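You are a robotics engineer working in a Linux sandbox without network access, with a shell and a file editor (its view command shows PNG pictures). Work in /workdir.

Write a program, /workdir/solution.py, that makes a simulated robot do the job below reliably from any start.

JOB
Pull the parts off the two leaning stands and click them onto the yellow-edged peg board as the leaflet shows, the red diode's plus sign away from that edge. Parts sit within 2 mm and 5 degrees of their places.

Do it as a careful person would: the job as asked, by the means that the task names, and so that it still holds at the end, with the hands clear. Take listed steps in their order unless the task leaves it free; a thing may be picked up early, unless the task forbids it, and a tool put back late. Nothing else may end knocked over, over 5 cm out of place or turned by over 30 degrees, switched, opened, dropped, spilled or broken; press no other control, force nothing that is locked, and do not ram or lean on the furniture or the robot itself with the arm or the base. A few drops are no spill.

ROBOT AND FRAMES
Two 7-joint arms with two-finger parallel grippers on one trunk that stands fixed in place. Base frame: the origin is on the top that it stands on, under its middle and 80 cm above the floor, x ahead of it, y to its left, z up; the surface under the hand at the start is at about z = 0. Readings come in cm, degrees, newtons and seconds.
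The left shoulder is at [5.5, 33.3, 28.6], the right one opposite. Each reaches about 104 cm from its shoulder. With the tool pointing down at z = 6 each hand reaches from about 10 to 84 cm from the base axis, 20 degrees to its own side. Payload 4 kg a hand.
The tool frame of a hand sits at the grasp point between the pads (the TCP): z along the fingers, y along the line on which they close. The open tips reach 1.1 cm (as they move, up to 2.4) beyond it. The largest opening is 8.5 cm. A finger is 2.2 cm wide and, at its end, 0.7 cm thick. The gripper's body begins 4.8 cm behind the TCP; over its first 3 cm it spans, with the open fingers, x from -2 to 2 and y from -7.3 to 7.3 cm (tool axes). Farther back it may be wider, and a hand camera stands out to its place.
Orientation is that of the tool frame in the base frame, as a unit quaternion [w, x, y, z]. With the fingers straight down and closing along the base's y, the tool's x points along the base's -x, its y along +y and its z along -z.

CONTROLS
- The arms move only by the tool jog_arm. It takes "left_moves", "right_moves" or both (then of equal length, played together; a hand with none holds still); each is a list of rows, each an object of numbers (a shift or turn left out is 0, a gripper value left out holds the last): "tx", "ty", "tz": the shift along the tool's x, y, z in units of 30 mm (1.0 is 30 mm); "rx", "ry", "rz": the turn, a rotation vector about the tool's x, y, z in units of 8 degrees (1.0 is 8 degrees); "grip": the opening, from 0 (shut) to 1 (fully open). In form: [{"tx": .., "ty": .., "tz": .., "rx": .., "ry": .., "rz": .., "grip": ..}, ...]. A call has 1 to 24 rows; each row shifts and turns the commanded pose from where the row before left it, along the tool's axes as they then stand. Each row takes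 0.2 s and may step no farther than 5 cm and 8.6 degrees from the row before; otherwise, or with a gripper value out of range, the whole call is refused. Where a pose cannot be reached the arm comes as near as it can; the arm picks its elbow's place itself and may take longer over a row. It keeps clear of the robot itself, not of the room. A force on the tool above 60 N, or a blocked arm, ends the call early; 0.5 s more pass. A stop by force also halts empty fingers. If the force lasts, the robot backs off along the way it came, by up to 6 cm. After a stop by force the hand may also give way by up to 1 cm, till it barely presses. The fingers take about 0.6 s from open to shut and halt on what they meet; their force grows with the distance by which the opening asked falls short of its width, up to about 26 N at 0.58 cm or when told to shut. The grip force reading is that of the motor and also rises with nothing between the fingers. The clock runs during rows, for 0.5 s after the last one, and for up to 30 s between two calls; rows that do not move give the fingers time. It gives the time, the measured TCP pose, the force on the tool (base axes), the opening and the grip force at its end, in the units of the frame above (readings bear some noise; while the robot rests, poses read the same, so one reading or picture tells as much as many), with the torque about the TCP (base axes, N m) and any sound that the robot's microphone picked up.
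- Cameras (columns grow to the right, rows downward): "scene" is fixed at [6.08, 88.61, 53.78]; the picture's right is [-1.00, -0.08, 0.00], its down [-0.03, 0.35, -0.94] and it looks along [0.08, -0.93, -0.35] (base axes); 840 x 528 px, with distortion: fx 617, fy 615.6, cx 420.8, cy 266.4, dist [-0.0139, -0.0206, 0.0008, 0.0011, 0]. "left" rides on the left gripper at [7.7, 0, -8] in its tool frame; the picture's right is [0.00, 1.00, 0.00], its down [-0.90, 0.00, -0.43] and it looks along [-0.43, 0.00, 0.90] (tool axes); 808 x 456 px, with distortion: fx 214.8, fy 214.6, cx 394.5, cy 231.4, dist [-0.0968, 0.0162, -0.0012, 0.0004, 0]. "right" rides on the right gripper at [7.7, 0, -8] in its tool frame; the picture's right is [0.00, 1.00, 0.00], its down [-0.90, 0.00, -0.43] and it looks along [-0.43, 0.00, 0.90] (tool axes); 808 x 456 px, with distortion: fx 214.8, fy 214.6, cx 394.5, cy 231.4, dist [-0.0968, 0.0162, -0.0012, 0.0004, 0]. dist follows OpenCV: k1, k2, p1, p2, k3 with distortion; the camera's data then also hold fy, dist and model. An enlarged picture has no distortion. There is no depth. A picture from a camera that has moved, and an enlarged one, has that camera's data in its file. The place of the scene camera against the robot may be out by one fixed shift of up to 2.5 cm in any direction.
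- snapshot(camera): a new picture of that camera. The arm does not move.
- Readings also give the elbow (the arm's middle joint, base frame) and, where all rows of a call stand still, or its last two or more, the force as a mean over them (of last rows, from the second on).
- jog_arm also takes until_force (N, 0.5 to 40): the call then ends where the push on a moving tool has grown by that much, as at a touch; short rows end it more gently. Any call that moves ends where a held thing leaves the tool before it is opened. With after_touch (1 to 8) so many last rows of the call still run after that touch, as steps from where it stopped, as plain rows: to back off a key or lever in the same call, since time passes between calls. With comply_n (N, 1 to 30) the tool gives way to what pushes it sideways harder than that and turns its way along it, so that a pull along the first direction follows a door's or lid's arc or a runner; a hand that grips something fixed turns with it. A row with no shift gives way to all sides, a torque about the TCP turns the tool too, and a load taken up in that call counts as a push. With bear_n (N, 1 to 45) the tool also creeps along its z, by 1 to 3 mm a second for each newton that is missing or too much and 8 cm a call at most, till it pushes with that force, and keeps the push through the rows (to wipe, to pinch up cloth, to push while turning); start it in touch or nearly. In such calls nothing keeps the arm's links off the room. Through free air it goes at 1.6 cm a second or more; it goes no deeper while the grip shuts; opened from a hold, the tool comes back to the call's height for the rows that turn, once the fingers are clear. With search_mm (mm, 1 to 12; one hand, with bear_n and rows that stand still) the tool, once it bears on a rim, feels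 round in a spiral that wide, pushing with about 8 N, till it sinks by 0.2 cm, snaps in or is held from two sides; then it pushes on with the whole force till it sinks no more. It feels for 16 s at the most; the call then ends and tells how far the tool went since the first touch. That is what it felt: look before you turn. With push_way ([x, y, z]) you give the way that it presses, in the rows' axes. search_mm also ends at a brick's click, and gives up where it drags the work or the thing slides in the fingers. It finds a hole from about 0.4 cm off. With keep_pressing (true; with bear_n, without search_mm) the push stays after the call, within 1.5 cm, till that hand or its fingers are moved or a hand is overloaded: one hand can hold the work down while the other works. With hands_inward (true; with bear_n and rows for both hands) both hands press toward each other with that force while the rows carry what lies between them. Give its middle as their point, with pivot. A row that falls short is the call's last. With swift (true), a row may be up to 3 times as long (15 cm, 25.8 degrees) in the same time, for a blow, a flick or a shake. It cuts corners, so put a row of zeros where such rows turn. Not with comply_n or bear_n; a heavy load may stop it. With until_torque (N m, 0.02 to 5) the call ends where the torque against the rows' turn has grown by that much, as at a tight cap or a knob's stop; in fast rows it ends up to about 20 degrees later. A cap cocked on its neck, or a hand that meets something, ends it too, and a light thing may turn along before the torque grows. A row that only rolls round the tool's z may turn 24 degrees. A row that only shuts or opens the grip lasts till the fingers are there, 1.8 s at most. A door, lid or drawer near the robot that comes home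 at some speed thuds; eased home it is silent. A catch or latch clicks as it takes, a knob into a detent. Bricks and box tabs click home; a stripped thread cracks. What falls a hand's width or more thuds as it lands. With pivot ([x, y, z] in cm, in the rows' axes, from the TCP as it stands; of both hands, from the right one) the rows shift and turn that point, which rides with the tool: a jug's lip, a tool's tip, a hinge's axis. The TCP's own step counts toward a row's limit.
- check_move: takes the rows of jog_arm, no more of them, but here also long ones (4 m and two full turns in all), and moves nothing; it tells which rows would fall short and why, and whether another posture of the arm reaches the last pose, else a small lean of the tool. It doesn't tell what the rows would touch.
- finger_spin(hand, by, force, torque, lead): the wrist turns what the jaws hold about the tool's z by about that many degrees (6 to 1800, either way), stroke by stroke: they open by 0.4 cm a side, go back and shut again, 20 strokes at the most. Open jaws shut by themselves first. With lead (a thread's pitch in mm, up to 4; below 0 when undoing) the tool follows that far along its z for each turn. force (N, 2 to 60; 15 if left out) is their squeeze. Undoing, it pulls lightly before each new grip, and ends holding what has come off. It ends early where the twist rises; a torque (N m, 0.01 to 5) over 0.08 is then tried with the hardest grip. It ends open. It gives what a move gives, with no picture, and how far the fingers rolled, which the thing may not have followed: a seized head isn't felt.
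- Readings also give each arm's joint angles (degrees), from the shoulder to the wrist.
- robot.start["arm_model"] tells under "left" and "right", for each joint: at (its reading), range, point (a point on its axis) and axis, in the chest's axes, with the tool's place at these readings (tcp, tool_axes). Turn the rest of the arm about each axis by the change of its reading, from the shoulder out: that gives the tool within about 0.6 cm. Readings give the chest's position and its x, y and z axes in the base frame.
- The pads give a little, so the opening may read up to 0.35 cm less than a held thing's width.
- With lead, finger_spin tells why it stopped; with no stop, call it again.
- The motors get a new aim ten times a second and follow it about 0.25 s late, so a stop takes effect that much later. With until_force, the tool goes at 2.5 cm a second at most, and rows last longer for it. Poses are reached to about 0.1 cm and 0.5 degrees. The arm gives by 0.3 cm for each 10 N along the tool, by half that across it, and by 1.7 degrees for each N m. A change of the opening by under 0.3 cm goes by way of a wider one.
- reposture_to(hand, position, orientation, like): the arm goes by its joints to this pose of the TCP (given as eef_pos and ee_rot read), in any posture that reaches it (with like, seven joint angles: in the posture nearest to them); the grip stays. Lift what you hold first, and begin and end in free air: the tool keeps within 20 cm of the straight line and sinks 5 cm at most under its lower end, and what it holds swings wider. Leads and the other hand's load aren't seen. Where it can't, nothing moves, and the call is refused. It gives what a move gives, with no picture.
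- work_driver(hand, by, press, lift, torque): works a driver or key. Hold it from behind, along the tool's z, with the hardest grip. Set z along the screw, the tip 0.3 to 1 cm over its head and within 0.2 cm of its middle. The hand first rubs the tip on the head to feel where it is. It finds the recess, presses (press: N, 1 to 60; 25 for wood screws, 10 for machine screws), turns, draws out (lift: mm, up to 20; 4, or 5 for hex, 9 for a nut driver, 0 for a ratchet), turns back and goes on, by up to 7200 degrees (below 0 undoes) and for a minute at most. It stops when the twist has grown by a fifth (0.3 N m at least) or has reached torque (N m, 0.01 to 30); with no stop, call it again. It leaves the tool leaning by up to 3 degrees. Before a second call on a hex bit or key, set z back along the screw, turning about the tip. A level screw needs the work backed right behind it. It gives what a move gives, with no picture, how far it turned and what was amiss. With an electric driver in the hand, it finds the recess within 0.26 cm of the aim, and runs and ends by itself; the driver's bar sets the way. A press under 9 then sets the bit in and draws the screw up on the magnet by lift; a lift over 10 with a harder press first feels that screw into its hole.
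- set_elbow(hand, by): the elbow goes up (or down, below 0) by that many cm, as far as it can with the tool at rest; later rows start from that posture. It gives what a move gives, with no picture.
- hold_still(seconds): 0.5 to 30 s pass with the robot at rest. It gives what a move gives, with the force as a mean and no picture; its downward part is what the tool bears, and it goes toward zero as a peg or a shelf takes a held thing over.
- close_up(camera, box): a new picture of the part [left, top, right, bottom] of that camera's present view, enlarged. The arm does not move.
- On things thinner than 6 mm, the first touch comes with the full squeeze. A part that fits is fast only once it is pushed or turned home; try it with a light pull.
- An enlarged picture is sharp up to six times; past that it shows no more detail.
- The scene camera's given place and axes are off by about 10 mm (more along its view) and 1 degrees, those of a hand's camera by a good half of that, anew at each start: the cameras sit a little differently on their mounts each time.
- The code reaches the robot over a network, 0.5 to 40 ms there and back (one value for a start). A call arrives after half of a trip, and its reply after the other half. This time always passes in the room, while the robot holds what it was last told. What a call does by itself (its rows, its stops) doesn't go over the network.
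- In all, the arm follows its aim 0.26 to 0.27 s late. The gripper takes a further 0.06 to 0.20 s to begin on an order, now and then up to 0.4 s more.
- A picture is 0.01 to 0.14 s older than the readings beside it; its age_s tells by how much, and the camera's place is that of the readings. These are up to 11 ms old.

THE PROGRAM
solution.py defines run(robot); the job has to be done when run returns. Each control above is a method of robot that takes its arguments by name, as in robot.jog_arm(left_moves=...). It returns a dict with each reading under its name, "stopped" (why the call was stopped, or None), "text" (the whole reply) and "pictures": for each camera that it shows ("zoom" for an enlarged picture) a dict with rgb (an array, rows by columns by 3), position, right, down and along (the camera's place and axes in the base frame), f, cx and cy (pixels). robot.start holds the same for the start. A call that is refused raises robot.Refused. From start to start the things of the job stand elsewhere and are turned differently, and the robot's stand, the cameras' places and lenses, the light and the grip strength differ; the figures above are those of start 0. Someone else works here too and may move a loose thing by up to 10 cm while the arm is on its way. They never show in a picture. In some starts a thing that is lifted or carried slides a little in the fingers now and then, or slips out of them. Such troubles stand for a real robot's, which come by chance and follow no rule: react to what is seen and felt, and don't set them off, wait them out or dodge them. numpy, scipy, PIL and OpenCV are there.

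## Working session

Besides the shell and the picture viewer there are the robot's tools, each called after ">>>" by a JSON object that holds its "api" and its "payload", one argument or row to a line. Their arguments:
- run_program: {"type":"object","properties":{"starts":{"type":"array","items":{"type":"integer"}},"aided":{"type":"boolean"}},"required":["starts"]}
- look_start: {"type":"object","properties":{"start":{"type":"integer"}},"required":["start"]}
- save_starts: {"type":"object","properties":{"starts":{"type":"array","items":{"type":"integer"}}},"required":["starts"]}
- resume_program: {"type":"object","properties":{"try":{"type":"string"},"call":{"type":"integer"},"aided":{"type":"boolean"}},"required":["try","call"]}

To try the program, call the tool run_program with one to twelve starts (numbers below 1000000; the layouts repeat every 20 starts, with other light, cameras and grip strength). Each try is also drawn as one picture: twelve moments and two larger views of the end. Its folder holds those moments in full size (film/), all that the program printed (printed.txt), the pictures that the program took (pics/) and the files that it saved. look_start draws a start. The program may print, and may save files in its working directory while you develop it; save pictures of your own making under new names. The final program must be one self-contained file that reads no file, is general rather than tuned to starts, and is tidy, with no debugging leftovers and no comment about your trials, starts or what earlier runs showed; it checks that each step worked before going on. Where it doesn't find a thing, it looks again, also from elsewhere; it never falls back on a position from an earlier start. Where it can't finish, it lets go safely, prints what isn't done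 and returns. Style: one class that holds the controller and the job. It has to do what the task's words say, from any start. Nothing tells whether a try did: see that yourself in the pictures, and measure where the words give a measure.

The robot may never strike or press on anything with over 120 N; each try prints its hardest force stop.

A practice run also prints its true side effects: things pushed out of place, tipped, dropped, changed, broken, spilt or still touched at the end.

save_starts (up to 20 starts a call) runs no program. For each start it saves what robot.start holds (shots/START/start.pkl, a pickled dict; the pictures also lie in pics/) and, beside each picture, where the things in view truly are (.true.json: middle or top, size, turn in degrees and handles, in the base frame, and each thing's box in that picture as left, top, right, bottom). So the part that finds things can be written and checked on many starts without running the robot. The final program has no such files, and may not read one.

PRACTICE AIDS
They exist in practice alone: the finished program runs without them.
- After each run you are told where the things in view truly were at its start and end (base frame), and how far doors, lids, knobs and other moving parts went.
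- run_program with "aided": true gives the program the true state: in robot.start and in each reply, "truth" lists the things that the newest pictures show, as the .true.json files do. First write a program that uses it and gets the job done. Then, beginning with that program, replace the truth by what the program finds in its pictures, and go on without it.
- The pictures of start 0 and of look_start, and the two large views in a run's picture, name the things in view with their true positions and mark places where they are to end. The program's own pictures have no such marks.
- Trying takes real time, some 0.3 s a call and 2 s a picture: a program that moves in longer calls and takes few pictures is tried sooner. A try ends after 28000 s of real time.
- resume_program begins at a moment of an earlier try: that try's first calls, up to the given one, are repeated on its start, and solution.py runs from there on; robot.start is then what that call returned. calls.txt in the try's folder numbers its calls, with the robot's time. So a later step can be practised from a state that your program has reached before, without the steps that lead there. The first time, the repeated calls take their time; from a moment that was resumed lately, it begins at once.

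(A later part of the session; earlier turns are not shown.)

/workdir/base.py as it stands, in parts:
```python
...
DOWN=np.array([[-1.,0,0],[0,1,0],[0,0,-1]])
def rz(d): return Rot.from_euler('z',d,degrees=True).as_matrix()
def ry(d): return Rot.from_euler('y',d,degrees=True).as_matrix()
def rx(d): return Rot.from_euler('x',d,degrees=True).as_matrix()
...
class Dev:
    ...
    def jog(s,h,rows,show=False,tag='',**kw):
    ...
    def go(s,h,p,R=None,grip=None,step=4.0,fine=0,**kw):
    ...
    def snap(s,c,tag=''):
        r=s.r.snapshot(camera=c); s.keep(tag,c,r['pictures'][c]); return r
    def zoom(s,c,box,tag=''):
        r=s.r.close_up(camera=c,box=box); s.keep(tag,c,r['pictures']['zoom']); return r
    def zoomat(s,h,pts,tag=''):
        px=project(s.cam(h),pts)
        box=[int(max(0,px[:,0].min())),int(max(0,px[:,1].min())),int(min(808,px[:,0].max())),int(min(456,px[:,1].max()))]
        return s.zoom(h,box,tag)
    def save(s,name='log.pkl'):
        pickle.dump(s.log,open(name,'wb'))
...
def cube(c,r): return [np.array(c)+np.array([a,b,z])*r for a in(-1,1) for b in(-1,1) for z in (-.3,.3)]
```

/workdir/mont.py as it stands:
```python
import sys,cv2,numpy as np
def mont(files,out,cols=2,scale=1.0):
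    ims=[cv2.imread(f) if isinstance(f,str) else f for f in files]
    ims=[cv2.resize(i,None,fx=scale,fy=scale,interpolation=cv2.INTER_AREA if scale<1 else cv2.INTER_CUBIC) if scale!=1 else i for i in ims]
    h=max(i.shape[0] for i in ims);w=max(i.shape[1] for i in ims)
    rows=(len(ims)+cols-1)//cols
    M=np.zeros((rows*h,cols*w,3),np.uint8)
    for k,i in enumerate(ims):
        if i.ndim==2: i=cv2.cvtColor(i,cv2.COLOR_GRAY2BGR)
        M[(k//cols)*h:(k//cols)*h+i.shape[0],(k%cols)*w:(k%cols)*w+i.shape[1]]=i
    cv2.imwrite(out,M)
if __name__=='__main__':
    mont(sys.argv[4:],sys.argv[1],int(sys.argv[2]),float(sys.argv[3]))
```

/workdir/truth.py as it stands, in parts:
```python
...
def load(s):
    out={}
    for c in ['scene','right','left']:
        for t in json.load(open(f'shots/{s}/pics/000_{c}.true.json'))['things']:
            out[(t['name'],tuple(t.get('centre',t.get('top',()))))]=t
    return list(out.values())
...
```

View /workdir/v/a.png

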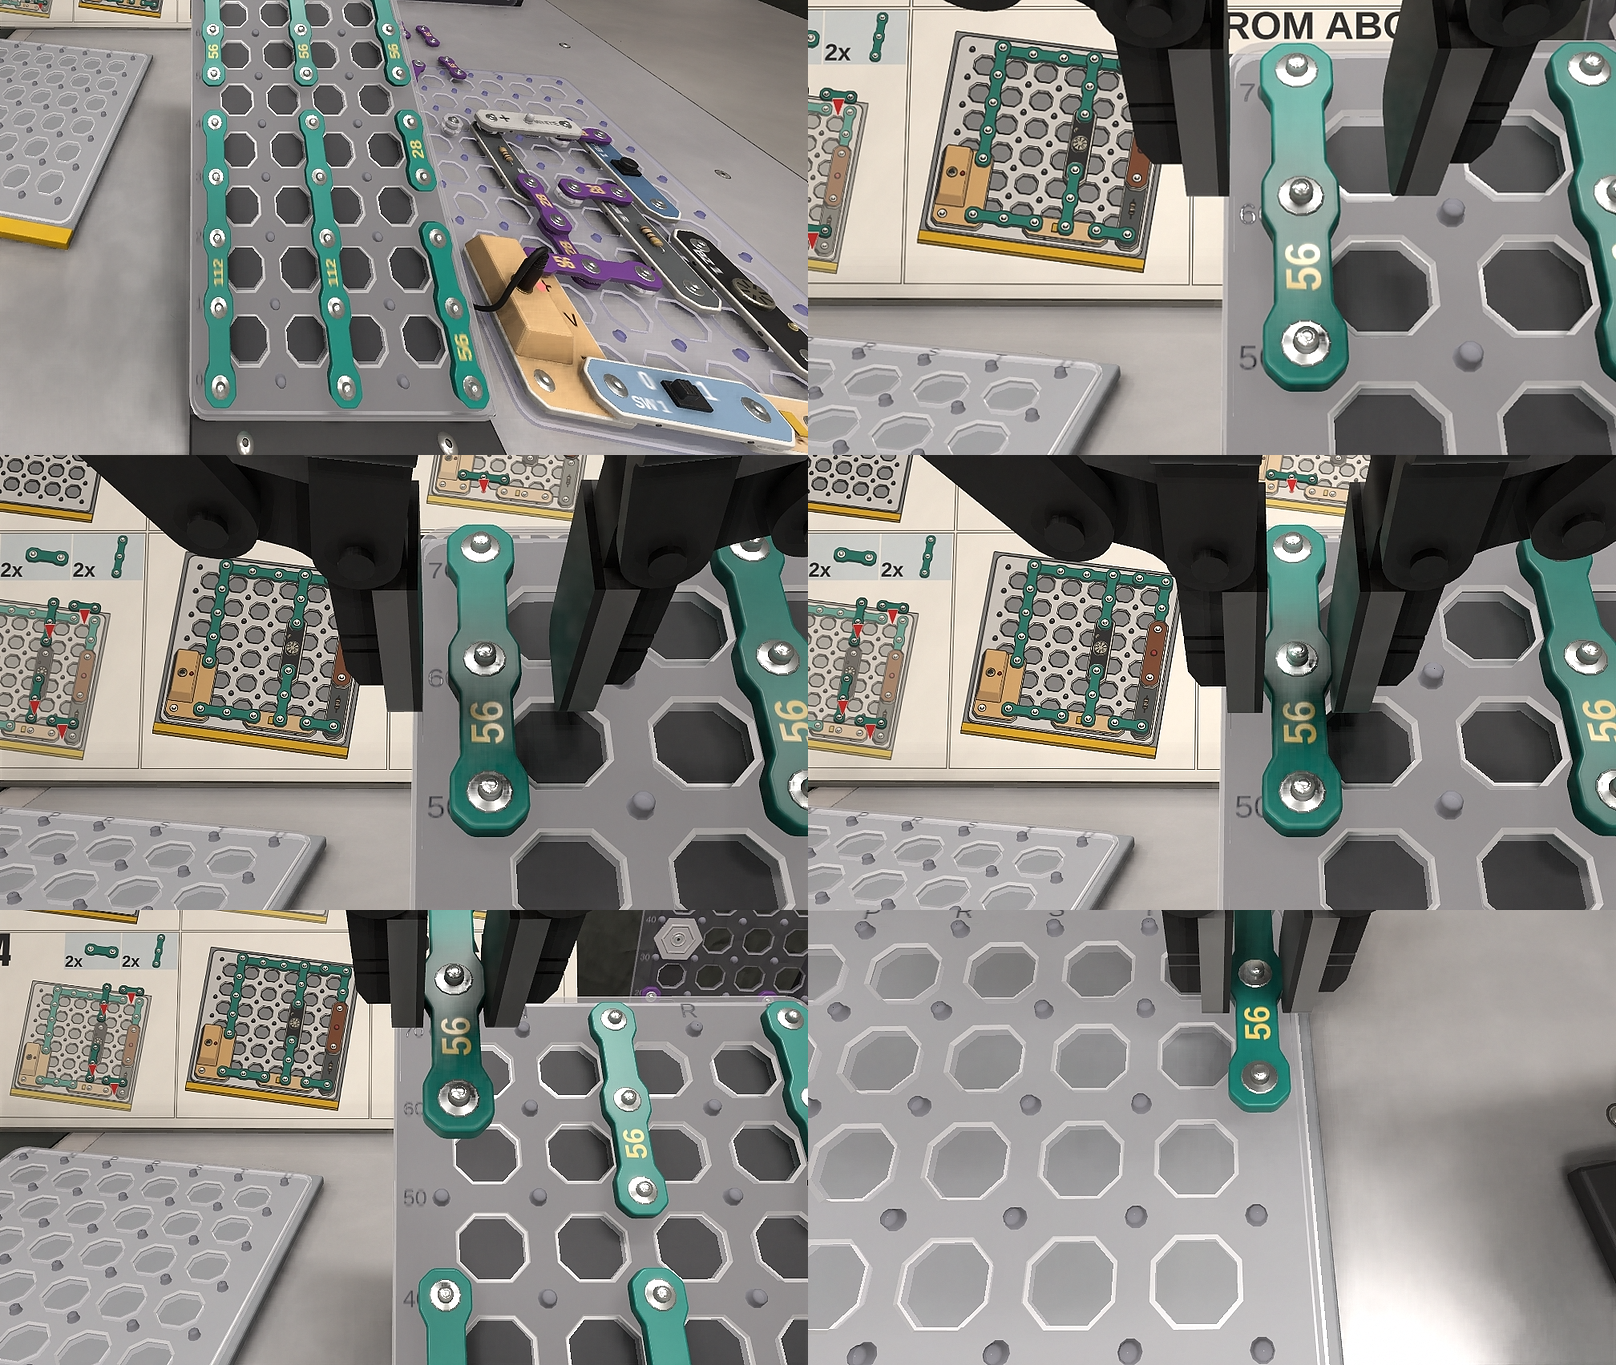

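View /workdir/v/b.png

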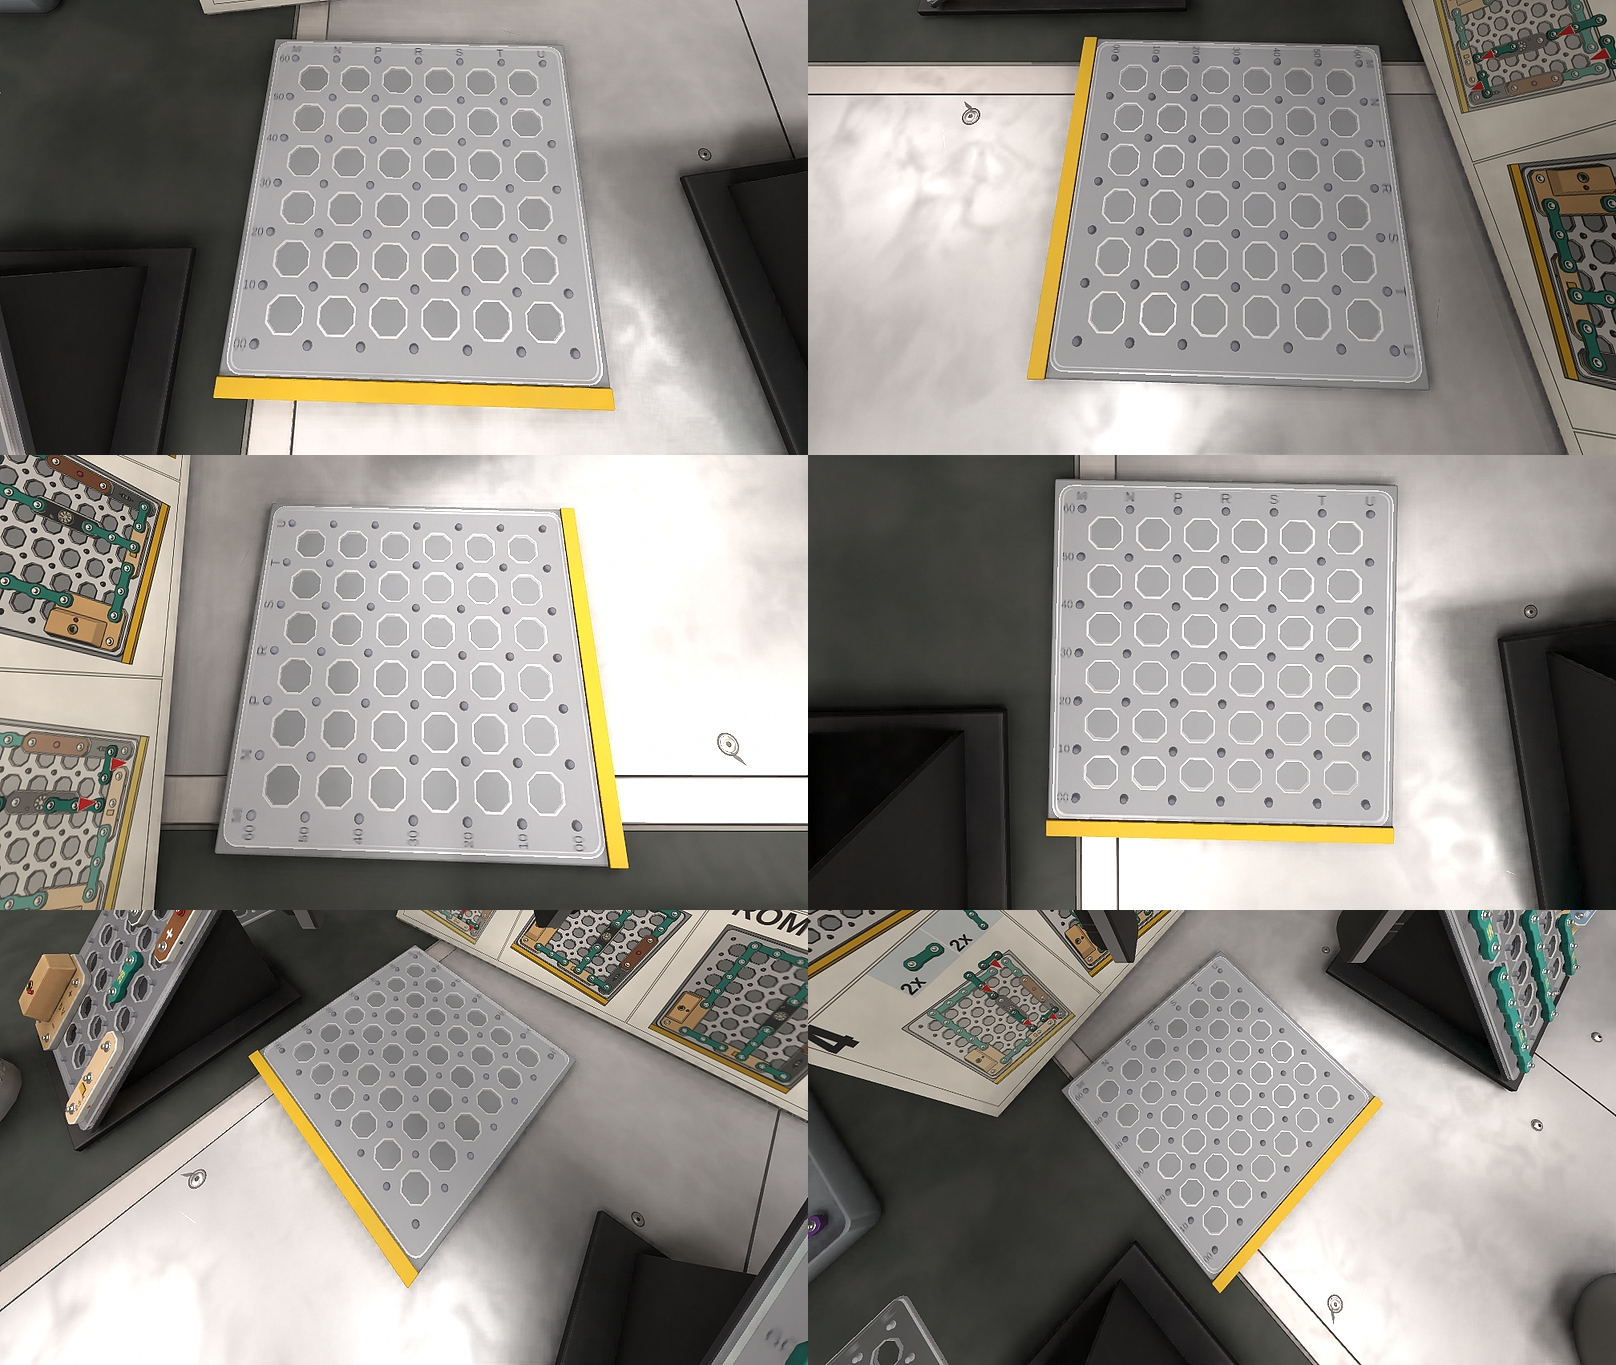

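```bash
cd /workdir; cat base.py > solution.py; cat >> solution.py <<'E'
def run(robot):
    d=Dev(robot)
    h='right'
    print(robot.start.keys())
    Rb=rz(-2);T=np.array([35.8,9.4,0])+Rb@np.array([0.35+2*2.8,-3*2.8,0])
    R=Rb@DOWN
    d.go(h,T+[0,0,4.2],R,fine=3)
    for i in range(14):
        d.jog(h,[{'tz':0.033},{},{}],tag='push')
        if abs(d.last[h+'_force'][2])>25: break
    d.zoom(h,[320,140,470,330],'in')
    for i in range(14): d.jog(h,[{'tz':-0.033},{},{}],tag='pull')
E
```

```text
(no output)
```

>>> {"api": "resume_program", "payload": {
  "try": "005_start12",
  "call": 49
}}

```text
start 12: the program ran to its end; ended at 92 s after 33 calls; force stops 0; side effects: pc tail is still touched; picture: runs/006_start12/film.png
truly, at the start (base frame, cm): yellow-edged peg board middle [35.8, 9.4, 0.8], turned -92.0 degrees; supply block middle [16.3, 33.3, 5.4], turned -89.0 degrees; fuse card middle [16.9, 23.5, 4.8], turned 1.0 degrees; sounder card middle [27.7, 34.9, 13.5], turned 1.0 degrees; resistor card middle [27.8, 29.3, 13.5], turned 1.0 degrees; long link middle [23.5, -10.4, 6.5], turned 8.0 degrees; medium link middle [32.3, -9.1, 13.4], turned 8.0 degrees; diode card middle [27.9, 23.7, 13.5], turned 1.0 degrees; long link middle [24.3, -15.9, 6.5], turned 8.0 degrees; medium link middle [33.1, -14.7, 13.4], turned 8.0 degrees; medium link middle [22.9, -21.8, 4.8], turned 8.0 degrees; medium link middle [33.8, -20.2, 13.4], turned 8.0 degrees; short link middle [22.4, 26.4, 9.1], turned 1.0 degrees; short link middle [28.4, -21.0, 9.1], turned 8.0 degrees; leaflet middle [61.1, 5.3, 13.3], turned -83.0 degrees; link stand middle [28.0, -15.4, 7.8], turned -82.0 degrees
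truly, at the end (base frame, cm): yellow-edged peg board middle [35.8, 9.4, 0.9], turned -92.0 degrees; supply block middle [16.3, 33.3, 5.4], turned -89.0 degrees; fuse card middle [16.9, 23.5, 4.8], turned 1.0 degrees; sounder card middle [27.7, 34.9, 13.5], turned 1.0 degrees; resistor card middle [27.8, 29.3, 13.5], turned 1.0 degrees; long link middle [23.5, -10.4, 6.5], turned 8.0 degrees; medium link middle [41.5, 0.8, 1.9], turned -2.0 degrees; diode card middle [27.9, 23.7, 13.5], turned 1.0 degrees; long link middle [24.3, -15.9, 6.5], turned 8.0 degrees; medium link middle [33.0, -14.6, 13.4], turned 8.0 degrees; medium link middle [22.9, -21.8, 4.8], turned 8.0 degrees; medium link middle [33.8, -20.2, 13.4], turned 8.0 degrees; short link middle [22.4, 26.4, 9.1], turned 1.0 degrees; short link middle [28.4, -21.0, 9.1], turned 8.0 degrees; leaflet middle [61.1, 5.3, 13.3], turned -83.0 degrees; link stand middle [28.0, -15.4, 7.8], turned -82.0 degrees
truly, parts that move: fan turns from 0 (shut) to 360 (open) degrees: -0 at the start, -0 to -0 on the way, -0 at the end
 -2.18] Tt [-0.01 -0.03  0.09] op 1.39 29.6 t 63.7 ['heard: snap']
push p [41.5   0.78  3.94] Ft [-2.07  1.18 -2.69] Tt [-0.04 -0.04  0.01] op 1.39 30.3 t 64.8 []
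push p [41.5   0.78  3.94] Ft [-2.2   0.7  -6.09] Tt [-0.07  0.02  0.01] op 1.39 29.6 t 66.0 []
push p [41.5   0.79  3.94] Ft [-1.97 -0.91 -7.59] Tt [ 0.04  0.02 -0.01] op 1.39 29.7 t 67.2 []
push p [41.5   0.79  3.93] Ft [  0.86  -0.51 -11.6 ] Tt [ 0.04  0.04 -0.  ] op 1.39 30.3 t 68.3 []
push p [41.5   0.79  3.93] Ft [  1.1   -1.41 -13.31] Tt [0.08 0.05 0.01] op 1.39 29.6 t 69.4 []
push p [41.51  0.79  3.93] Ft [  0.95  -2.54 -14.7 ] Tt [ 0.05  0.05 -0.  ] op 1.39 30.4 t 70.6 []
push p [41.51  0.79  3.93] Ft [ -0.82  -3.34 -15.9 ] Tt [0.05 0.02 0.07] op 1.39 29.4 t 71.7 []
push p [41.51  0.8   3.92] Ft [  0.14  -3.75 -18.99] Tt [ 0.1   0.05 -0.02] op 1.39 29.8 t 72.9 []
push p [41.51  0.79  3.91] Ft [  0.78  -2.79 -19.91] Tt [ 0.1   0.03 -0.02] op 1.39 29.7 t 74.0 []
push p [41.51  0.79  3.89] Ft [  0.88  -2.8  -20.21] Tt [0.08 0.01 0.02] op 1.39 30.1 t 75.2 []
push p [41.51  0.8   3.87] Ft [  1.52  -4.02 -22.32] Tt [ 0.15  0.02 -0.  ] op 1.39 30.4 t 76.3 []
pull p [41.51  0.8   3.87] Ft [  0.44  -3.68 -20.81] Tt [ 0.13  0.05 -0.  ] op 1.39 29.7 t 77.5 []
pull p [41.5   0.8   3.87] Ft [ -1.1   -2.23 -18.4 ] Tt [ 0.06 -0.    0.02] op 1.39 29.7 t 78.7 []
pull p [41.5   0.8   3.87] Ft [ -1.46  -4.25 -16.59] Tt [ 0.11 -0.01 -0.02] op 1.39 30.1 t 79.8 []
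pull p [41.5   0.8   3.87] Ft [ -2.33  -1.29 -13.39] Tt [ 0.04 -0.05 -0.01] op 1.39 29.6 t 81.0 []
pull p [41.5   0.8   3.87] Ft [ -0.74  -1.24 -14.9 ] Tt [ 0.09 -0.05 -0.  ] op 1.39 29.7 t 82.1 []
pull p [41.5   0.8   3.87] Ft [ -2.68  -0.28 -10.58] Tt [ 0.04 -0.04 -0.  ] op 1.39 30.2 t 83.3 []
pull p [41.5   0.8   3.87] Ft [-2.35  0.62 -8.48] Tt [ 0.03 -0.09 -0.  ] op 1.39 29.6 t 84.4 []
pull p [41.51  0.8   3.87] Ft [-0.83  0.26 -6.19] Tt [-0.01 -0.05 -0.02] op 1.39 30.0 t 85.6 []
pull p [41.51  0.8   3.88] Ft [-0.3   0.52 -5.1 ] Tt [ 0.03 -0.07  0.04] op 1.39 30.0 t 86.7 []
pull p [41.51  0.8   3.87] Ft [-1.36 -1.25 -2.79] Tt [ 0.02 -0.04 -0.02] op 1.39 29.5 t 87.9 []
pull p [41.51  0.8   3.88] Ft [-2.47  1.   -0.79] Tt [ 0.01 -0.1   0.02] op 1.39 29.8 t 89.0 []
pull p [41.45  0.74  3.88] Ft [-0.11 -0.4   2.8 ] Tt [ 0.04 -0.08  0.09] op 1.39 29.9 t 90.2 []
pull p [41.5   0.79  3.93] Ft [-1.24 -1.65  4.81] Tt [ 0.09 -0.07 -0.  ] op 1.39 29.9 t 91.3 []
pull p [41.48  0.8   4.07] Ft [-0.83 -1.17  4.1 ] Tt [ 0.07 -0.04  0.02] op 1.39 29.6 t 92.5 []
```

```bash
cd /workdir; head -8 runs/006_start12/printed.txt; ls runs/006_start12/pics; cat runs/006_start12/calls.txt | tail -36 | head -12
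```

```text
dict_keys(['stopped', 'text', 't', 'left_eef_pos', 'left_ee_rot', 'left_force', 'left_wrist_torque', 'left_opening', 'left_grasp_force', 'left_joint angles', 'left_elbow', 'right_eef_pos', 'right_ee_rot', 'right_force', 'right_wrist_torque', 'right_opening', 'right_grasp_force', 'right_joint angles', 'right_elbow', "right joints allow a turn about the tool's z of", 'chest position', 'chest axes', 'head pan, tilt', 'pictures', 'arm_model'])
go right [41.45  0.8   4.2 ] err [ 0.04 -0.07 -0.06] [-0.11  0.    0.06] F [-0.3, 0.4, -0.9] t 60.2 
push p [41.47  0.81  4.13] Ft [-1.16  1.24 -0.4 ] Tt [-0.03 -0.03  0.  ] op 1.39 29.9 t 61.4 []
push p [41.48  0.74  4.05] Ft [0.89 2.57 0.81] Tt [-0.05  0.02 -0.03] op 1.39 30.1 t 62.5 []
push p [41.5   0.78  3.94] Ft [-0.88  3.54 -2.18] Tt [-0.01 -0.03  0.09] op 1.39 29.6 t 63.7 ['heard: snap']
push p [41.5   0.78  3.94] Ft [-2.07  1.18 -2.69] Tt [-0.04 -0.04  0.01] op 1.39 30.3 t 64.8 []
push p [41.5   0.78  3.94] Ft [-2.2   0.7  -6.09] Tt [-0.07  0.02  0.01] op 1.39 29.6 t 66.0 []
push p [41.5   0.79  3.94] Ft [-1.97 -0.91 -7.59] Tt [ 0.04  0.02 -0.01] op 1.39 29.7 t 67.2 []
082_zoom.json
082_zoom.png
47 55.2 s jog_arm
48 56.5 s jog_arm
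49 57.3 s jog_arm
50 58.0 s jog_arm
51 58.8 s jog_arm
52 59.5 s jog_arm
53 60.2 s jog_arm
54 61.4 s jog_arm
55 62.5 s jog_arm
56 63.7 s jog_arm
57 64.8 s jog_arm
58 66.0 s jog_arm
```

```bash
cd /workdir; cat base.py > solution.py; cat >> solution.py <<'E'
def run(robot):
    d=Dev(robot)
    h='right'
    Rb=rz(-2);T=np.array([41.5,0.79,0])
    R=Rb@DOWN
    for off in (0.5,0.4,0.3,0.24,0.18,0.12,0.06):
        d.go(h,T+[0,off,4.5],R,fine=4)
        d.jog(h,[{'tz':0.033}]*14,until_force=12,tag='push %.2f'%off)
        s='snap' in d.last['text']
        d.jog(h,[{}]*3,tag='still')
        if s or 'snap' in d.last['text']: break
    d.zoom(h,[320,140,470,330],'in')
E
```

```text
(no output)
```

>>> {"api": "resume_program", "payload": {
  "try": "005_start12",
  "call": 49
}}

```text
start 12: the program ran to its end; ended at 79 s after 18 calls; force stops 0; side effects: pc tail is still touched; picture: runs/007_start12/film.png
truly, at the start (base frame, cm): yellow-edged peg board middle [35.8, 9.4, 0.8], turned -92.0 degrees; supply block middle [16.3, 33.3, 5.4], turned -89.0 degrees; fuse card middle [16.9, 23.5, 4.8], turned 1.0 degrees; sounder card middle [27.7, 34.9, 13.5], turned 1.0 degrees; resistor card middle [27.8, 29.3, 13.5], turned 1.0 degrees; long link middle [23.5, -10.4, 6.5], turned 8.0 degrees; medium link middle [32.3, -9.1, 13.4], turned 8.0 degrees; diode card middle [27.9, 23.7, 13.5], turned 1.0 degrees; long link middle [24.3, -15.9, 6.5], turned 8.0 degrees; medium link middle [33.1, -14.7, 13.4], turned 8.0 degrees; medium link middle [22.9, -21.8, 4.8], turned 8.0 degrees; medium link middle [33.8, -20.2, 13.4], turned 8.0 degrees; short link middle [22.4, 26.4, 9.1], turned 1.0 degrees; short link middle [28.4, -21.0,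 9.1], turned 8.0 degrees; leaflet middle [61.1, 5.3, 13.3], turned -83.0 degrees; link stand middle [28.0, -15.4, 7.8], turned -82.0 degrees
truly, at the end (base frame, cm): yellow-edged peg board middle [35.8, 9.4, 0.8], turned -92.0 degrees; supply block middle [16.3, 33.3, 5.4], turned -89.0 degrees; fuse card middle [16.9, 23.5, 4.8], turned 1.0 degrees; sounder card middle [27.7, 34.9, 13.5], turned 1.0 degrees; resistor card middle [27.8, 29.3, 13.5], turned 1.0 degrees; long link middle [23.5, -10.4, 6.5], turned 8.0 degrees; medium link middle [41.5, 0.8, 1.7], turned -2.0 degrees; diode card middle [27.9, 23.7, 13.5], turned 1.0 degrees; long link middle [24.3, -15.9, 6.5], turned 8.0 degrees; medium link middle [33.0, -14.6, 13.4], turned 8.0 degrees; medium link middle [22.9, -21.8, 4.8], turned 8.0 degrees; medium link middle [33.8, -20.2, 13.4], turned 8.0 degrees; short link middle [22.4, 26.4, 9.1], turned 1.0 degrees; short link middle [28.4, -21.0, 9.1], turned 8.0 degrees; leaflet middle [61.1, 5.3, 13.3], turned -83.0 degrees; link stand middle [28.0, -15.4, 7.8], turned -82.0 degrees
go right [41.5   1.29  4.5 ] err [-0.04 -0.01 -0.05] [-0.12 -0.11  0.06] F [0.1, -0.4, -0.9] t 59.5 
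push 0.50 p [41.59  1.43  4.22] Ft [-0.01 -0.1  -0.9 ] Tt [-0.   -0.02  0.04] op 1.39 29.8 t 62.1 ['stopped in row 10 (right hand): the force on the tool changed by as much as was asked; the commanded pose now ']
still p [41.61  1.32  4.22] Ft [-0.22 -0.59 -0.  ] Tt [-0.01 -0.03  0.01] op 1.39 29.5 t 63.2 []
go right [41.5   1.19  4.5 ] err [-0.02  0.03  0.06] [-0.12 -0.11  0.06] F [0.5, 0.0, -0.4] t 66.2 
push 0.40 p [41.61  1.3   4.22] Ft [-0.14 -0.99 -1.6 ] Tt [ 0.04 -0.02 -0.  ] op 1.39 29.7 t 69.0 ['stopped in row 11 (right hand): the force on the tool changed by as much as was asked; the commanded pose now ']
still p [41.51  1.31  4.22] Ft [-0.12 -0.6  -0.1 ] Tt [ 0.02 -0.    0.01] op 1.39 29.8 t 70.1 []
go right [41.5   1.09  4.5 ] err [-0.03  0.02  0.09] [ 0.34 -0.12  0.06] F [0.7, -0.6, -0.5] t 70.9 
push 0.30 p [41.51  1.16  4.23] Ft [ 0.61  0.27 -1.8 ] Tt [-0.01 -0.01  0.01] op 1.39 29.7 t 73.2 ['stopped in row 9 (right hand): the force on the tool changed by as much as was asked; the commanded pose now l']
still p [41.52  1.16  4.23] Ft [ 0.46 -1.02 -0.69] Tt [-0.04 -0.05  0.02] op 1.39 29.8 t 74.3 []
go right [41.5   1.03  4.5 ] err [ 0.02 -0.03  0.08] [-0.11  0.12  0.06] F [0.0, 0.8, -0.8] t 75.1 
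push 0.24 p [41.53  0.84  3.91] Ft [-3.39  0.32 -0.29] Tt [ 0.01 -0.08 -0.04] op 1.39 29.5 t 78.3 ['heard: snap', 'stopped in row 13 (right hand): the force on the tool changed by as much as was asked; the commanded pose now ']
still p [41.5   0.83  3.91] Ft [-2.89  0.31  0.91] Tt [-0.02 -0.11  0.03] op 1.39 29.8 t 79.4 []
```

```bash
cd /workdir; cat > cal0.py <<'E'
import pickle,numpy as np,cv2
from base import *
from scipy.optimize import least_squares
from mont import mont
log=[l for l in pickle.load(open('runs/005_start12/log.pkl','rb')) if l['tag']=='board']
def campose(pic,corr):
    C=np.c_[pic['right'],pic['down'],pic['along']]
    u,_,v=np.linalg.svd(C);C=u@v
    return pic['position']+C@corr[:3], C@Rot.from_rotvec(corr[3:6]).as_matrix()
def proj(pic,corr,P):
    p,C=campose(pic,corr);q=(P-p)@C
    return q[:,:2]/q[:,2:]*pic['f']*(1+corr[6])+[pic['cx']+corr[7],pic['cy']+corr[8]]
def bw(b,uv): return np.c_[uv,np.zeros(len(uv))]@Rot.from_rotvec([b[4],b[5],b[3]]).as_matrix().T+b[:3]
S=20
def ortho(pic,corr,b,half=11,S=S):
    g=np.arange(-half*S,half*S+1)/S;U,V=np.meshgrid(g,g)
    m=proj(pic,corr,bw(b,np.c_[U.ravel(),V.ravel()])).reshape(*U.shape,2).astype(np.float32)
    return cv2.remap(pic['rgb'],m[...,0],m[...,1],cv2.INTER_CUBIC)
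g=np.arange(-26,27)/S;U,V=np.meshgrid(g,g)
oc=np.maximum(np.maximum(abs(U),abs(V)),(abs(U)+abs(V))/2**.5)
T=np.exp(-((oc-0.97)/0.07)**2).astype(np.float32)
holes=np.array([(i,j) for i in np.arange(-2.5,3) for j in np.arange(-2.5,3)])*2.8
corr=np.zeros(9);b=np.array([36.15,9.4,1.2,np.radians(-2),0,0])
for it in range(4):
    obs=[];ims=[]
    for l in log:
        o=ortho(l['pic'],corr,b);ims.append(o[...,::-1]);gr=cv2.cvtColor(o,cv2.COLOR_RGB2GRAY).astype(np.float32)
        gr=gr-cv2.GaussianBlur(gr,(0,0),3)
        m=cv2.matchTemplate(gr,T,cv2.TM_CCOEFF_NORMED)
        uv=[];px=[];sc=[]
        r=24 if it==0 else 6
        for h in holes:
            c=np.round((h+11)*S).astype(int)-26
            w=m[c[1]-r:c[1]+r+1,c[0]-r:c[0]+r+1];y,x=np.unravel_index(w.argmax(),w.shape)
            if min(x,y)==0 or max(x,y)==2*r: continue
            dx=(w[y,x+1]-w[y,x-1])/2/(2*w[y,x]-w[y,x+1]-w[y,x-1]);dy=(w[y+1,x]-w[y-1,x])/2/(2*w[y,x]-w[y+1,x]-w[y-1,x])
            f=(c+26+[x-r+dx,y-r+dy])/S-11
            uv.append(h);px.append(proj(l['pic'],corr,bw(b,f[None]))[0]);sc.append(w.max())
        obs.append((np.array(uv),np.array(px)));print(len(uv),np.mean(sc).round(2),end='; ')
    def res(x,nc):
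        c=np.r_[x[6:6+nc],np.zeros(9-nc)]
        return np.concatenate([(proj(l['pic'],c,bw(x[:6],uv))-px).ravel() for l,(uv,px) in zip(log,obs)])
    for nc in (9,7,6):
        s=least_squares(res,np.r_[b,corr[:nc]],args=(nc,),loss='soft_l1',f_scale=.5)
        print(nc,'rms',np.sqrt(np.mean(s.fun**2)).round(3),s.x[:3].round(3),np.degrees(s.x[3:6]).round(3),s.x[6:9].round(3),np.degrees(s.x[9:12]).round(3),(s.x[12:]*100).round(2))
    b=s.x[:6];corr=np.r_[s.x[6:],0,0,0]
print([s.fun.reshape(-1,2)[36*i:36*i+36].mean(0) for i in range(6)])
mont(ims,'v/a.png',3,1.4)
for l in log:
    p,R=l['pose'];pic=l['pic'];print(R.T@(pic['position']-p),(R.T@pic['along']).round(4).tolist(),pic['f'],pic['cx'],pic['cy'])
E
python3 cal0.py
```

```text
26 0.32; 27 0.31; 28 0.28; 31 0.26; 29 0.45; 30 0.38; 9 rms 9.315 [36.14  9.31  1.69] [-0.98  0.39 -1.29] [  3.47  -5.56 -12.08] [-7.78 -5.75 -1.7 ] [   50.44 -1718.94  -395.21]
7 rms 9.861 [36.09  9.31  1.43] [ 4.11 -0.29 -2.5 ] [  3.79  -3.89 -11.51] [-5.46 -3.78 -6.7 ] [45.42]
6 rms 11.545 [36.11  9.34  1.23] [ 3.6  -0.73 -1.97] [ 2.17 -1.2  -1.11] [-2.6  -1.03 -5.98] []
30 0.59; 22 0.56; 29 0.55; 23 0.49; 26 0.6; 27 0.6; 9 rms 0.576 [36.23  9.33  1.09] [-1.65  0.03 -0.16] [ 1.08  0.18 -1.44] [-0.26  0.06  0.22] [   0.3    -8.17 -117.94]
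7 rms 0.586 [36.22  9.33  1.06] [-1.71  0.1  -0.16] [ 1.09  0.22 -1.58] [-0.32  0.03  0.28] [0.86]
6 rms 0.599 [36.22  9.33  1.07] [-1.71  0.07 -0.13] [ 1.07  0.24 -1.36] [-0.28  0.09  0.29] []
36 0.68; 36 0.66; 36 0.62; 36 0.6; 36 0.68; 36 0.66; 9 rms 0.124 [36.23  9.33  1.08] [-1.69 -0.04 -0.14] [ 1.03  0.29 -1.27] [-0.03  0.14  0.29] [  -0.27  -13.19 -123.82]
7 rms 0.188 [36.22  9.33  1.05] [-1.81 -0.03 -0.16] [ 1.04  0.3  -1.42] [-0.17  0.11  0.41] [0.31]
6 rms 0.189 [36.22  9.33  1.05] [-1.82 -0.04 -0.15] [ 1.04  0.3  -1.34] [-0.16  0.11  0.42] []
36 0.67; 36 0.66; 36 0.62; 36 0.61; 36 0.68; 36 0.66; 9 rms 0.124 [36.23  9.33  1.08] [-1.71 -0.05 -0.14] [ 1.03  0.29 -1.27] [-0.03  0.14  0.31] [  -0.27  -13.3  -124.01]
7 rms 0.188 [36.22  9.33  1.05] [-1.83 -0.04 -0.16] [ 1.04  0.3  -1.42] [-0.16  0.11  0.42] [0.31]
6 rms 0.189 [36.22  9.33  1.05] [-1.84 -0.04 -0.15] [ 1.04  0.31 -1.34] [-0.15  0.1   0.44] []
[array([-0.02, -0.1 ]), array([-0.04,  0.06]), array([ 0.03, -0.12]), array([-0.03, -0.1 ]), array([0.12, 0.02]), array([-0.04,  0.54])]
[ 7.62 -0.03 -7.99] [-0.4304, -0.0017, 0.9026] 459.6 400.6 387.5
[ 7.73 -0.06 -8.01] [-0.4286, 0.0002, 0.9034] 453.8 401.9 390.5
[ 7.65  0.05 -7.96] [-0.4304, -0.0004, 0.9025] 464.6 408.1 386.7
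[ 7.62 -0.04 -8.03] [-0.4298, -0.0014, 0.9029] 472.9 407.8 385.8
[ 7.66 -0.06 -7.99] [-0.4289, -0.0021, 0.9034] 316.2 404.4 389.6
[ 7.63  0.03 -7.98] [-0.4303, -0.0006, 0.9028] 306.8 402.6 356.4
```

View /workdir/v/a.png

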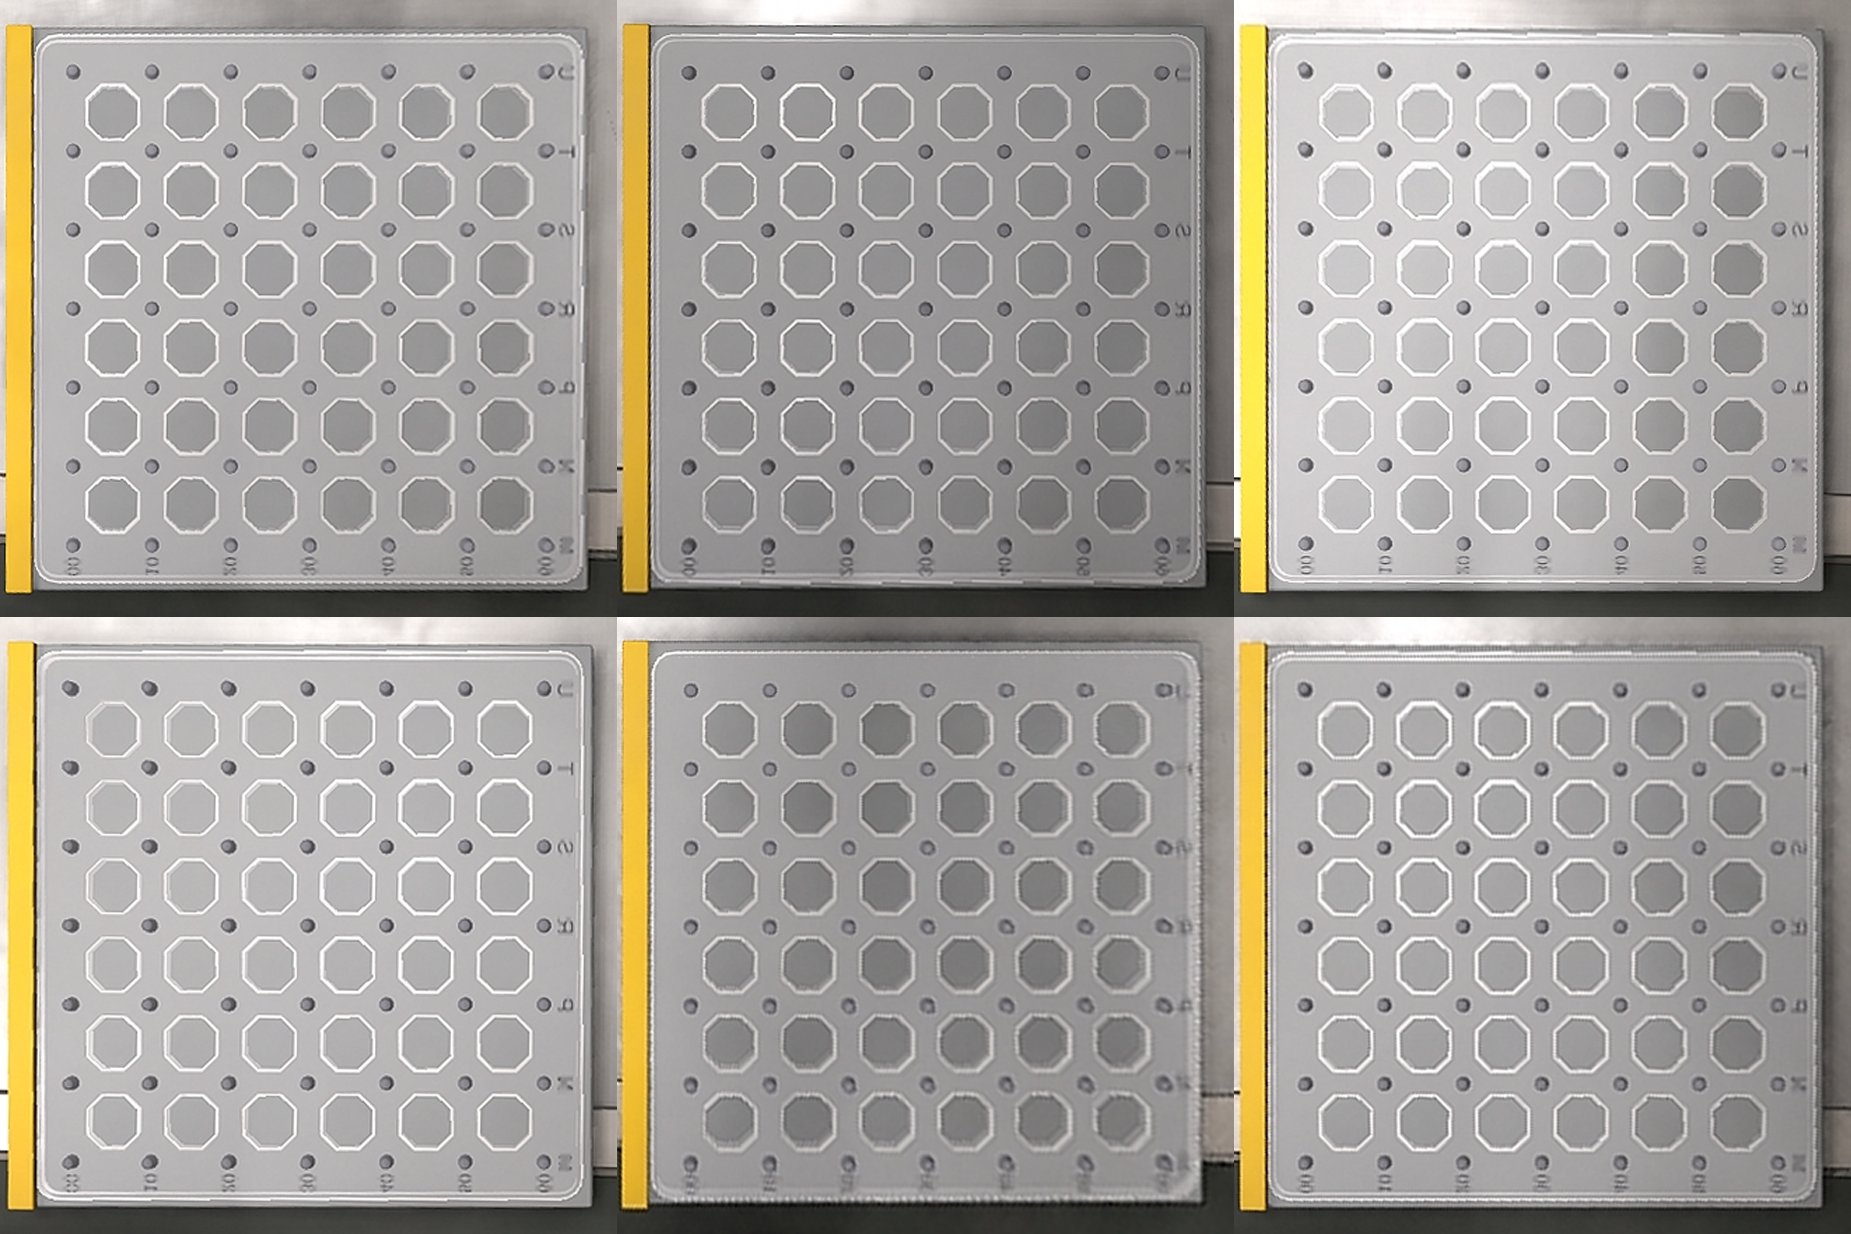

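```bash
cd /workdir; cat base.py > solution.py; cat >> solution.py <<'E'
def run(robot):
    d=Dev(robot)
    B=np.array([31.5,8.0,1.0])
    d.go('right',[35,-30,34],DOWN)
    for h in ('left','right'):
        d.go(h,[33,8,34],DOWN)
        for yaw,tilt in ((0,0),(80,10),(-80,10),(0,25)):
            R=rz(yaw)@ry(tilt)@DOWN
            p=B+R@np.array([-3,0,-20])
            d.go(h,p,R);d.jog(h,[{}])
            d.zoomat(h,cube(B,11),'board')
        d.go(h,[33,8,34],DOWN)
        if h=='left':
            S=rz(-2.5)@ry(-38);c=np.array([34.5,28.8,9.1])
            for tilt,off in ((-13,(0,0,0)),(-13,(4,0,-3)),(-13,(-4,0,-3)),(-38,(0,0,-3)),(-38,(0,6,-3)),(-38,(0,-6,-3))):
                R=rz(-2.5)@ry(tilt)@DOWN
                d.go(h,c+S@np.array(off)+R@np.array([2,0,-15]),R);d.jog(h,[{}])
                d.zoomat(h,[c+S@np.array([a*(12 if off[2]==0 else 7)+off[0]*1.2,b*7.5,0]) for a in(-1,1) for b in(-1,1)],'module')
            d.go(h,[40,45,36],DOWN)
    h='right'
    S=rz(-2)@ry(-38);c=np.array([37,-12.9,9.1])
    for tilt,off in ((-13,(0,0,0)),(-38,(0,0,-3))):
        R=rz(-2)@ry(tilt)@DOWN
        d.go(h,c+S@np.array(off)+R@np.array([2,0,-15]),R);d.jog(h,[{}])
        d.zoomat(h,[c+S@np.array([a*12,b*7.5,0]) for a in(-1,1) for b in(-1,1)],'link')
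    d.go('right',[36,-2,30],DOWN,grip=0.25)
    R=rx(-115)@rz(-90)@DOWN
    d.go('left',[36,32,36],rz(-90)@DOWN)
    d.go('left',[36,28,46],R)
    d.snap('left','side')
    d.zoomat('left',[np.array([36+a,-2,44+b]) for a in(-15,15) for b in(-18,20)],'side')
    d.go('right',[36,-2,30],rz(90)@DOWN)
    d.zoomat('left',[np.array([36+a,-2,44+b]) for a in(-15,15) for b in(-18,20)],'side')
    d.go('right',[36,-30,40],DOWN)
    d.go('left',[36,12,22],rx(-55)@rz(-90)@DOWN)
    d.snap('left','stand')
    d.zoomat('left',[np.array([37+a,-6,8+b]) for a in(-14,14) for b in(-10,10)],'stand')
    d.save()
E
```

```text
(no output)
```

>>> {"api": "run_program", "payload": {
  "starts": [13]
}}

```text
start 13: the program ran to its end; ended at 77 s after 65 calls; force stops 0; side effects: none; picture: runs/008_start13/film.png
truly, at the start (base frame, cm): yellow-edged peg board middle [31.2, 8.0, 0.8], turned -84.0 degrees; supply block middle [28.8, 33.3, 5.4], turned -93.0 degrees; fuse card middle [28.9, 23.4, 4.8], turned -3.0 degrees; sounder card middle [40.4, 34.2, 13.5], turned -3.0 degrees; resistor card middle [40.1, 28.6, 13.5], turned -3.0 degrees; long link middle [34.0, -7.3, 6.5], turned -2.0 degrees; medium link middle [42.8, -7.5, 13.4], turned -2.0 degrees; diode card middle [39.9, 23.0, 13.5], turned -3.0 degrees; long link middle [33.8, -12.8, 6.5], turned -2.0 degrees; medium link middle [42.6, -13.1, 13.4], turned -2.0 degrees; medium link middle [31.5, -18.4, 4.8], turned -2.0 degrees; medium link middle [42.5, -18.7, 13.4], turned -2.0 degrees; short link middle [34.5, 26.0, 9.1], turned -3.0 degrees; short link middle [37.0, -18.5, 9.1], turned -2.0 degrees; link stand middle [37.5, -13.0, 7.8], turned -92.0 degrees; three-stud link middle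 [52.5, 43.0, 0.9], turned -93.0 degrees
truly, at the end (base frame, cm): yellow-edged peg board middle [31.2, 8.0, 0.8], turned -84.0 degrees; supply block middle [28.8, 33.3, 5.4], turned -93.0 degrees; fuse card middle [28.9, 23.4, 4.8], turned -3.0 degrees; sounder card middle [40.4, 34.2, 13.5], turned -3.0 degrees; resistor card middle [40.1, 28.6, 13.5], turned -3.0 degrees; long link middle [34.0, -7.3, 6.5], turned -2.0 degrees; medium link middle [42.8, -7.5, 13.4], turned -2.0 degrees; diode card middle [39.9, 23.0, 13.5], turned -3.0 degrees; long link middle [33.8, -12.8, 6.5], turned -2.0 degrees; medium link middle [42.6, -13.1, 13.4], turned -2.0 degrees; medium link middle [31.5, -18.4, 4.8], turned -2.0 degrees; medium link middle [42.5, -18.7, 13.4], turned -2.0 degrees; short link middle [34.5, 26.0, 9.1], turned -3.0 degrees; short link middle [37.0, -18.5, 9.1], turned -2.0 degrees; link stand middle [37.5, -13.0, 7.8], turned -92.0 degrees; leaflet middle [61.4, 6.5, 13.3], turned -96.0 degrees
1. ] err [ 0.06 -0.02 -0.11] [0. 0. 0.] F [0.0, -0.5, 0.4] t 6.4 
go left [32.62 14.33 20.18] err [ 2.88 -1.51  0.12] [-3.3  -4.2  40.28] F [-0.1, 0.1, -0.1] t 8.9 
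go left [32.62  1.67 20.18] err [ 4.05 -3.58  0.96] [ -2.29  -0.19 -18.31] F [0.4, 0.3, 0.5] t 12.9 
go left [42.67  8.   17.86] err [6.2  6.17 2.09] [  6.54  -5.36 -16.71] F [0.0, 0.3, 0.4] t 16.4 
go left [33.  8. 34.] err [7.43 2.96 0.4 ] [ -0.46  -5.64 -18.08] F [-0.3, 0.3, 0.4] t 18.7 
go left [29.18 29.03 23.27] err [  5.46 -10.24  -7.36] [ -3.89   2.19 -18.85] F [0.1, 0.0, 0.7] t 20.2 
go left [34.18 28.81 23.36] err [ 5.79 -8.62 -7.26] [ -4.12   2.54 -18.94] F [0.0, 0.4, -0.3] t 21.9 
go left [27.88 29.09 18.44] err [ 2.3  -9.7  -8.98] [ -4.13   2.19 -18.93] F [0.2, 0.2, -0.1] t 23.6 
go left [25.54 29.19 17.32] err [-4.27 -9.68 -8.55] [ -8.2   27.07 -17.76] F [0.1, 0.6, 0.0] t 25.1 
go left [25.81 35.19 17.32] err [ -4.27 -15.68  -8.55] [ -8.2   27.07 -17.76] F [-0.4, -0.8, -0.4] t 26.6 
go left [25.28 23.2  17.32] err [ -7.41 -14.86  -6.19] [ -8.57  27.07 -17.75] F [-0.6, -0.2, -0.6] t 28.6 
go left [40. 45. 36.] err [-0.04 -9.26 -1.14] [  3.14  26.97 -18.95] F [0.1, 0.5, -0.7] t 32.1 
go right [33.  8. 34.] err [-0.03 -0.06  0.16] [0. 0. 0.] F [0.2, -0.3, -0.4] t 35.4 
go right [34.5  8.  21. ] err [ 0.03 -0.01  0.03] [0. 0. 0.] F [0.4, 0.8, 0.1] t 37.5 
go right [32.62 14.33 20.18] err [ 0.03 -0.01 -0.04] [ 0.09  0.09 -0.22] F [0.7, -0.4, 0.0] t 41.1 
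go right [32.62  1.67 20.18] err [-0.01 -0.04 -0.13] [0.23 0.12 0.25] F [-0.1, 0.4, 0.0] t 46.4 
go right [42.67  8.   17.86] err [ 0.04 -0.06  0.03] [0.09 0.07 0.14] F [-0.2, 0.3, -0.1] t 49.8 
go right [33.  8. 34.] err [ 0.11  0.05 -0.2 ] [ 0.   -0.23  0.23] F [0.9, 1.3, 0.1] t 52.4 
go right [ 31.68 -12.71  23.27] err [0.03 0.02 0.27] [-0.2   0.26  0.21] F [0.4, 0.0, 1.0] t 54.1 
go right [ 28.04 -12.59  17.32] err [0.05 0.04 0.01] [ 0.13 -0.07  0.26] F [-0.3, -0.4, 0.0] t 56.9 
go right [36. -2. 30.] err [-0.04 -0.16  0.01] [ 0.23 -0.23  0.  ] F [0.6, -0.1, 0.4] t 60.7 
go left [36. 32. 36.] err [-9.65  4.9  -2.55] [ 27.19  -3.2  -18.73] F [1.1, 0.1, 0.0] t 63.6 
go left [36. 28. 46.] err [ 2.19 10.66  7.96] [-28.92  -3.55 -16.57] F [-0.2, -0.7, -0.1] t 67.2 
go right [36. -2. 30.] err [-0.08  0.07 -0.1 ] [-0.08 -0.08  0.32] F [0.2, -0.2, 0.3] t 70.9 
go right [ 36. -30.  40.] err [0.03 0.09 0.01] [0. 0. 0.] F [0.0, 0.8, -0.2] t 74.7 
go left [36. 12. 22.] err [-9.01  5.4   6.58] [  0.08  -3.66 -33.13] F [0.1, -0.7, -0.4] t 76.8
```

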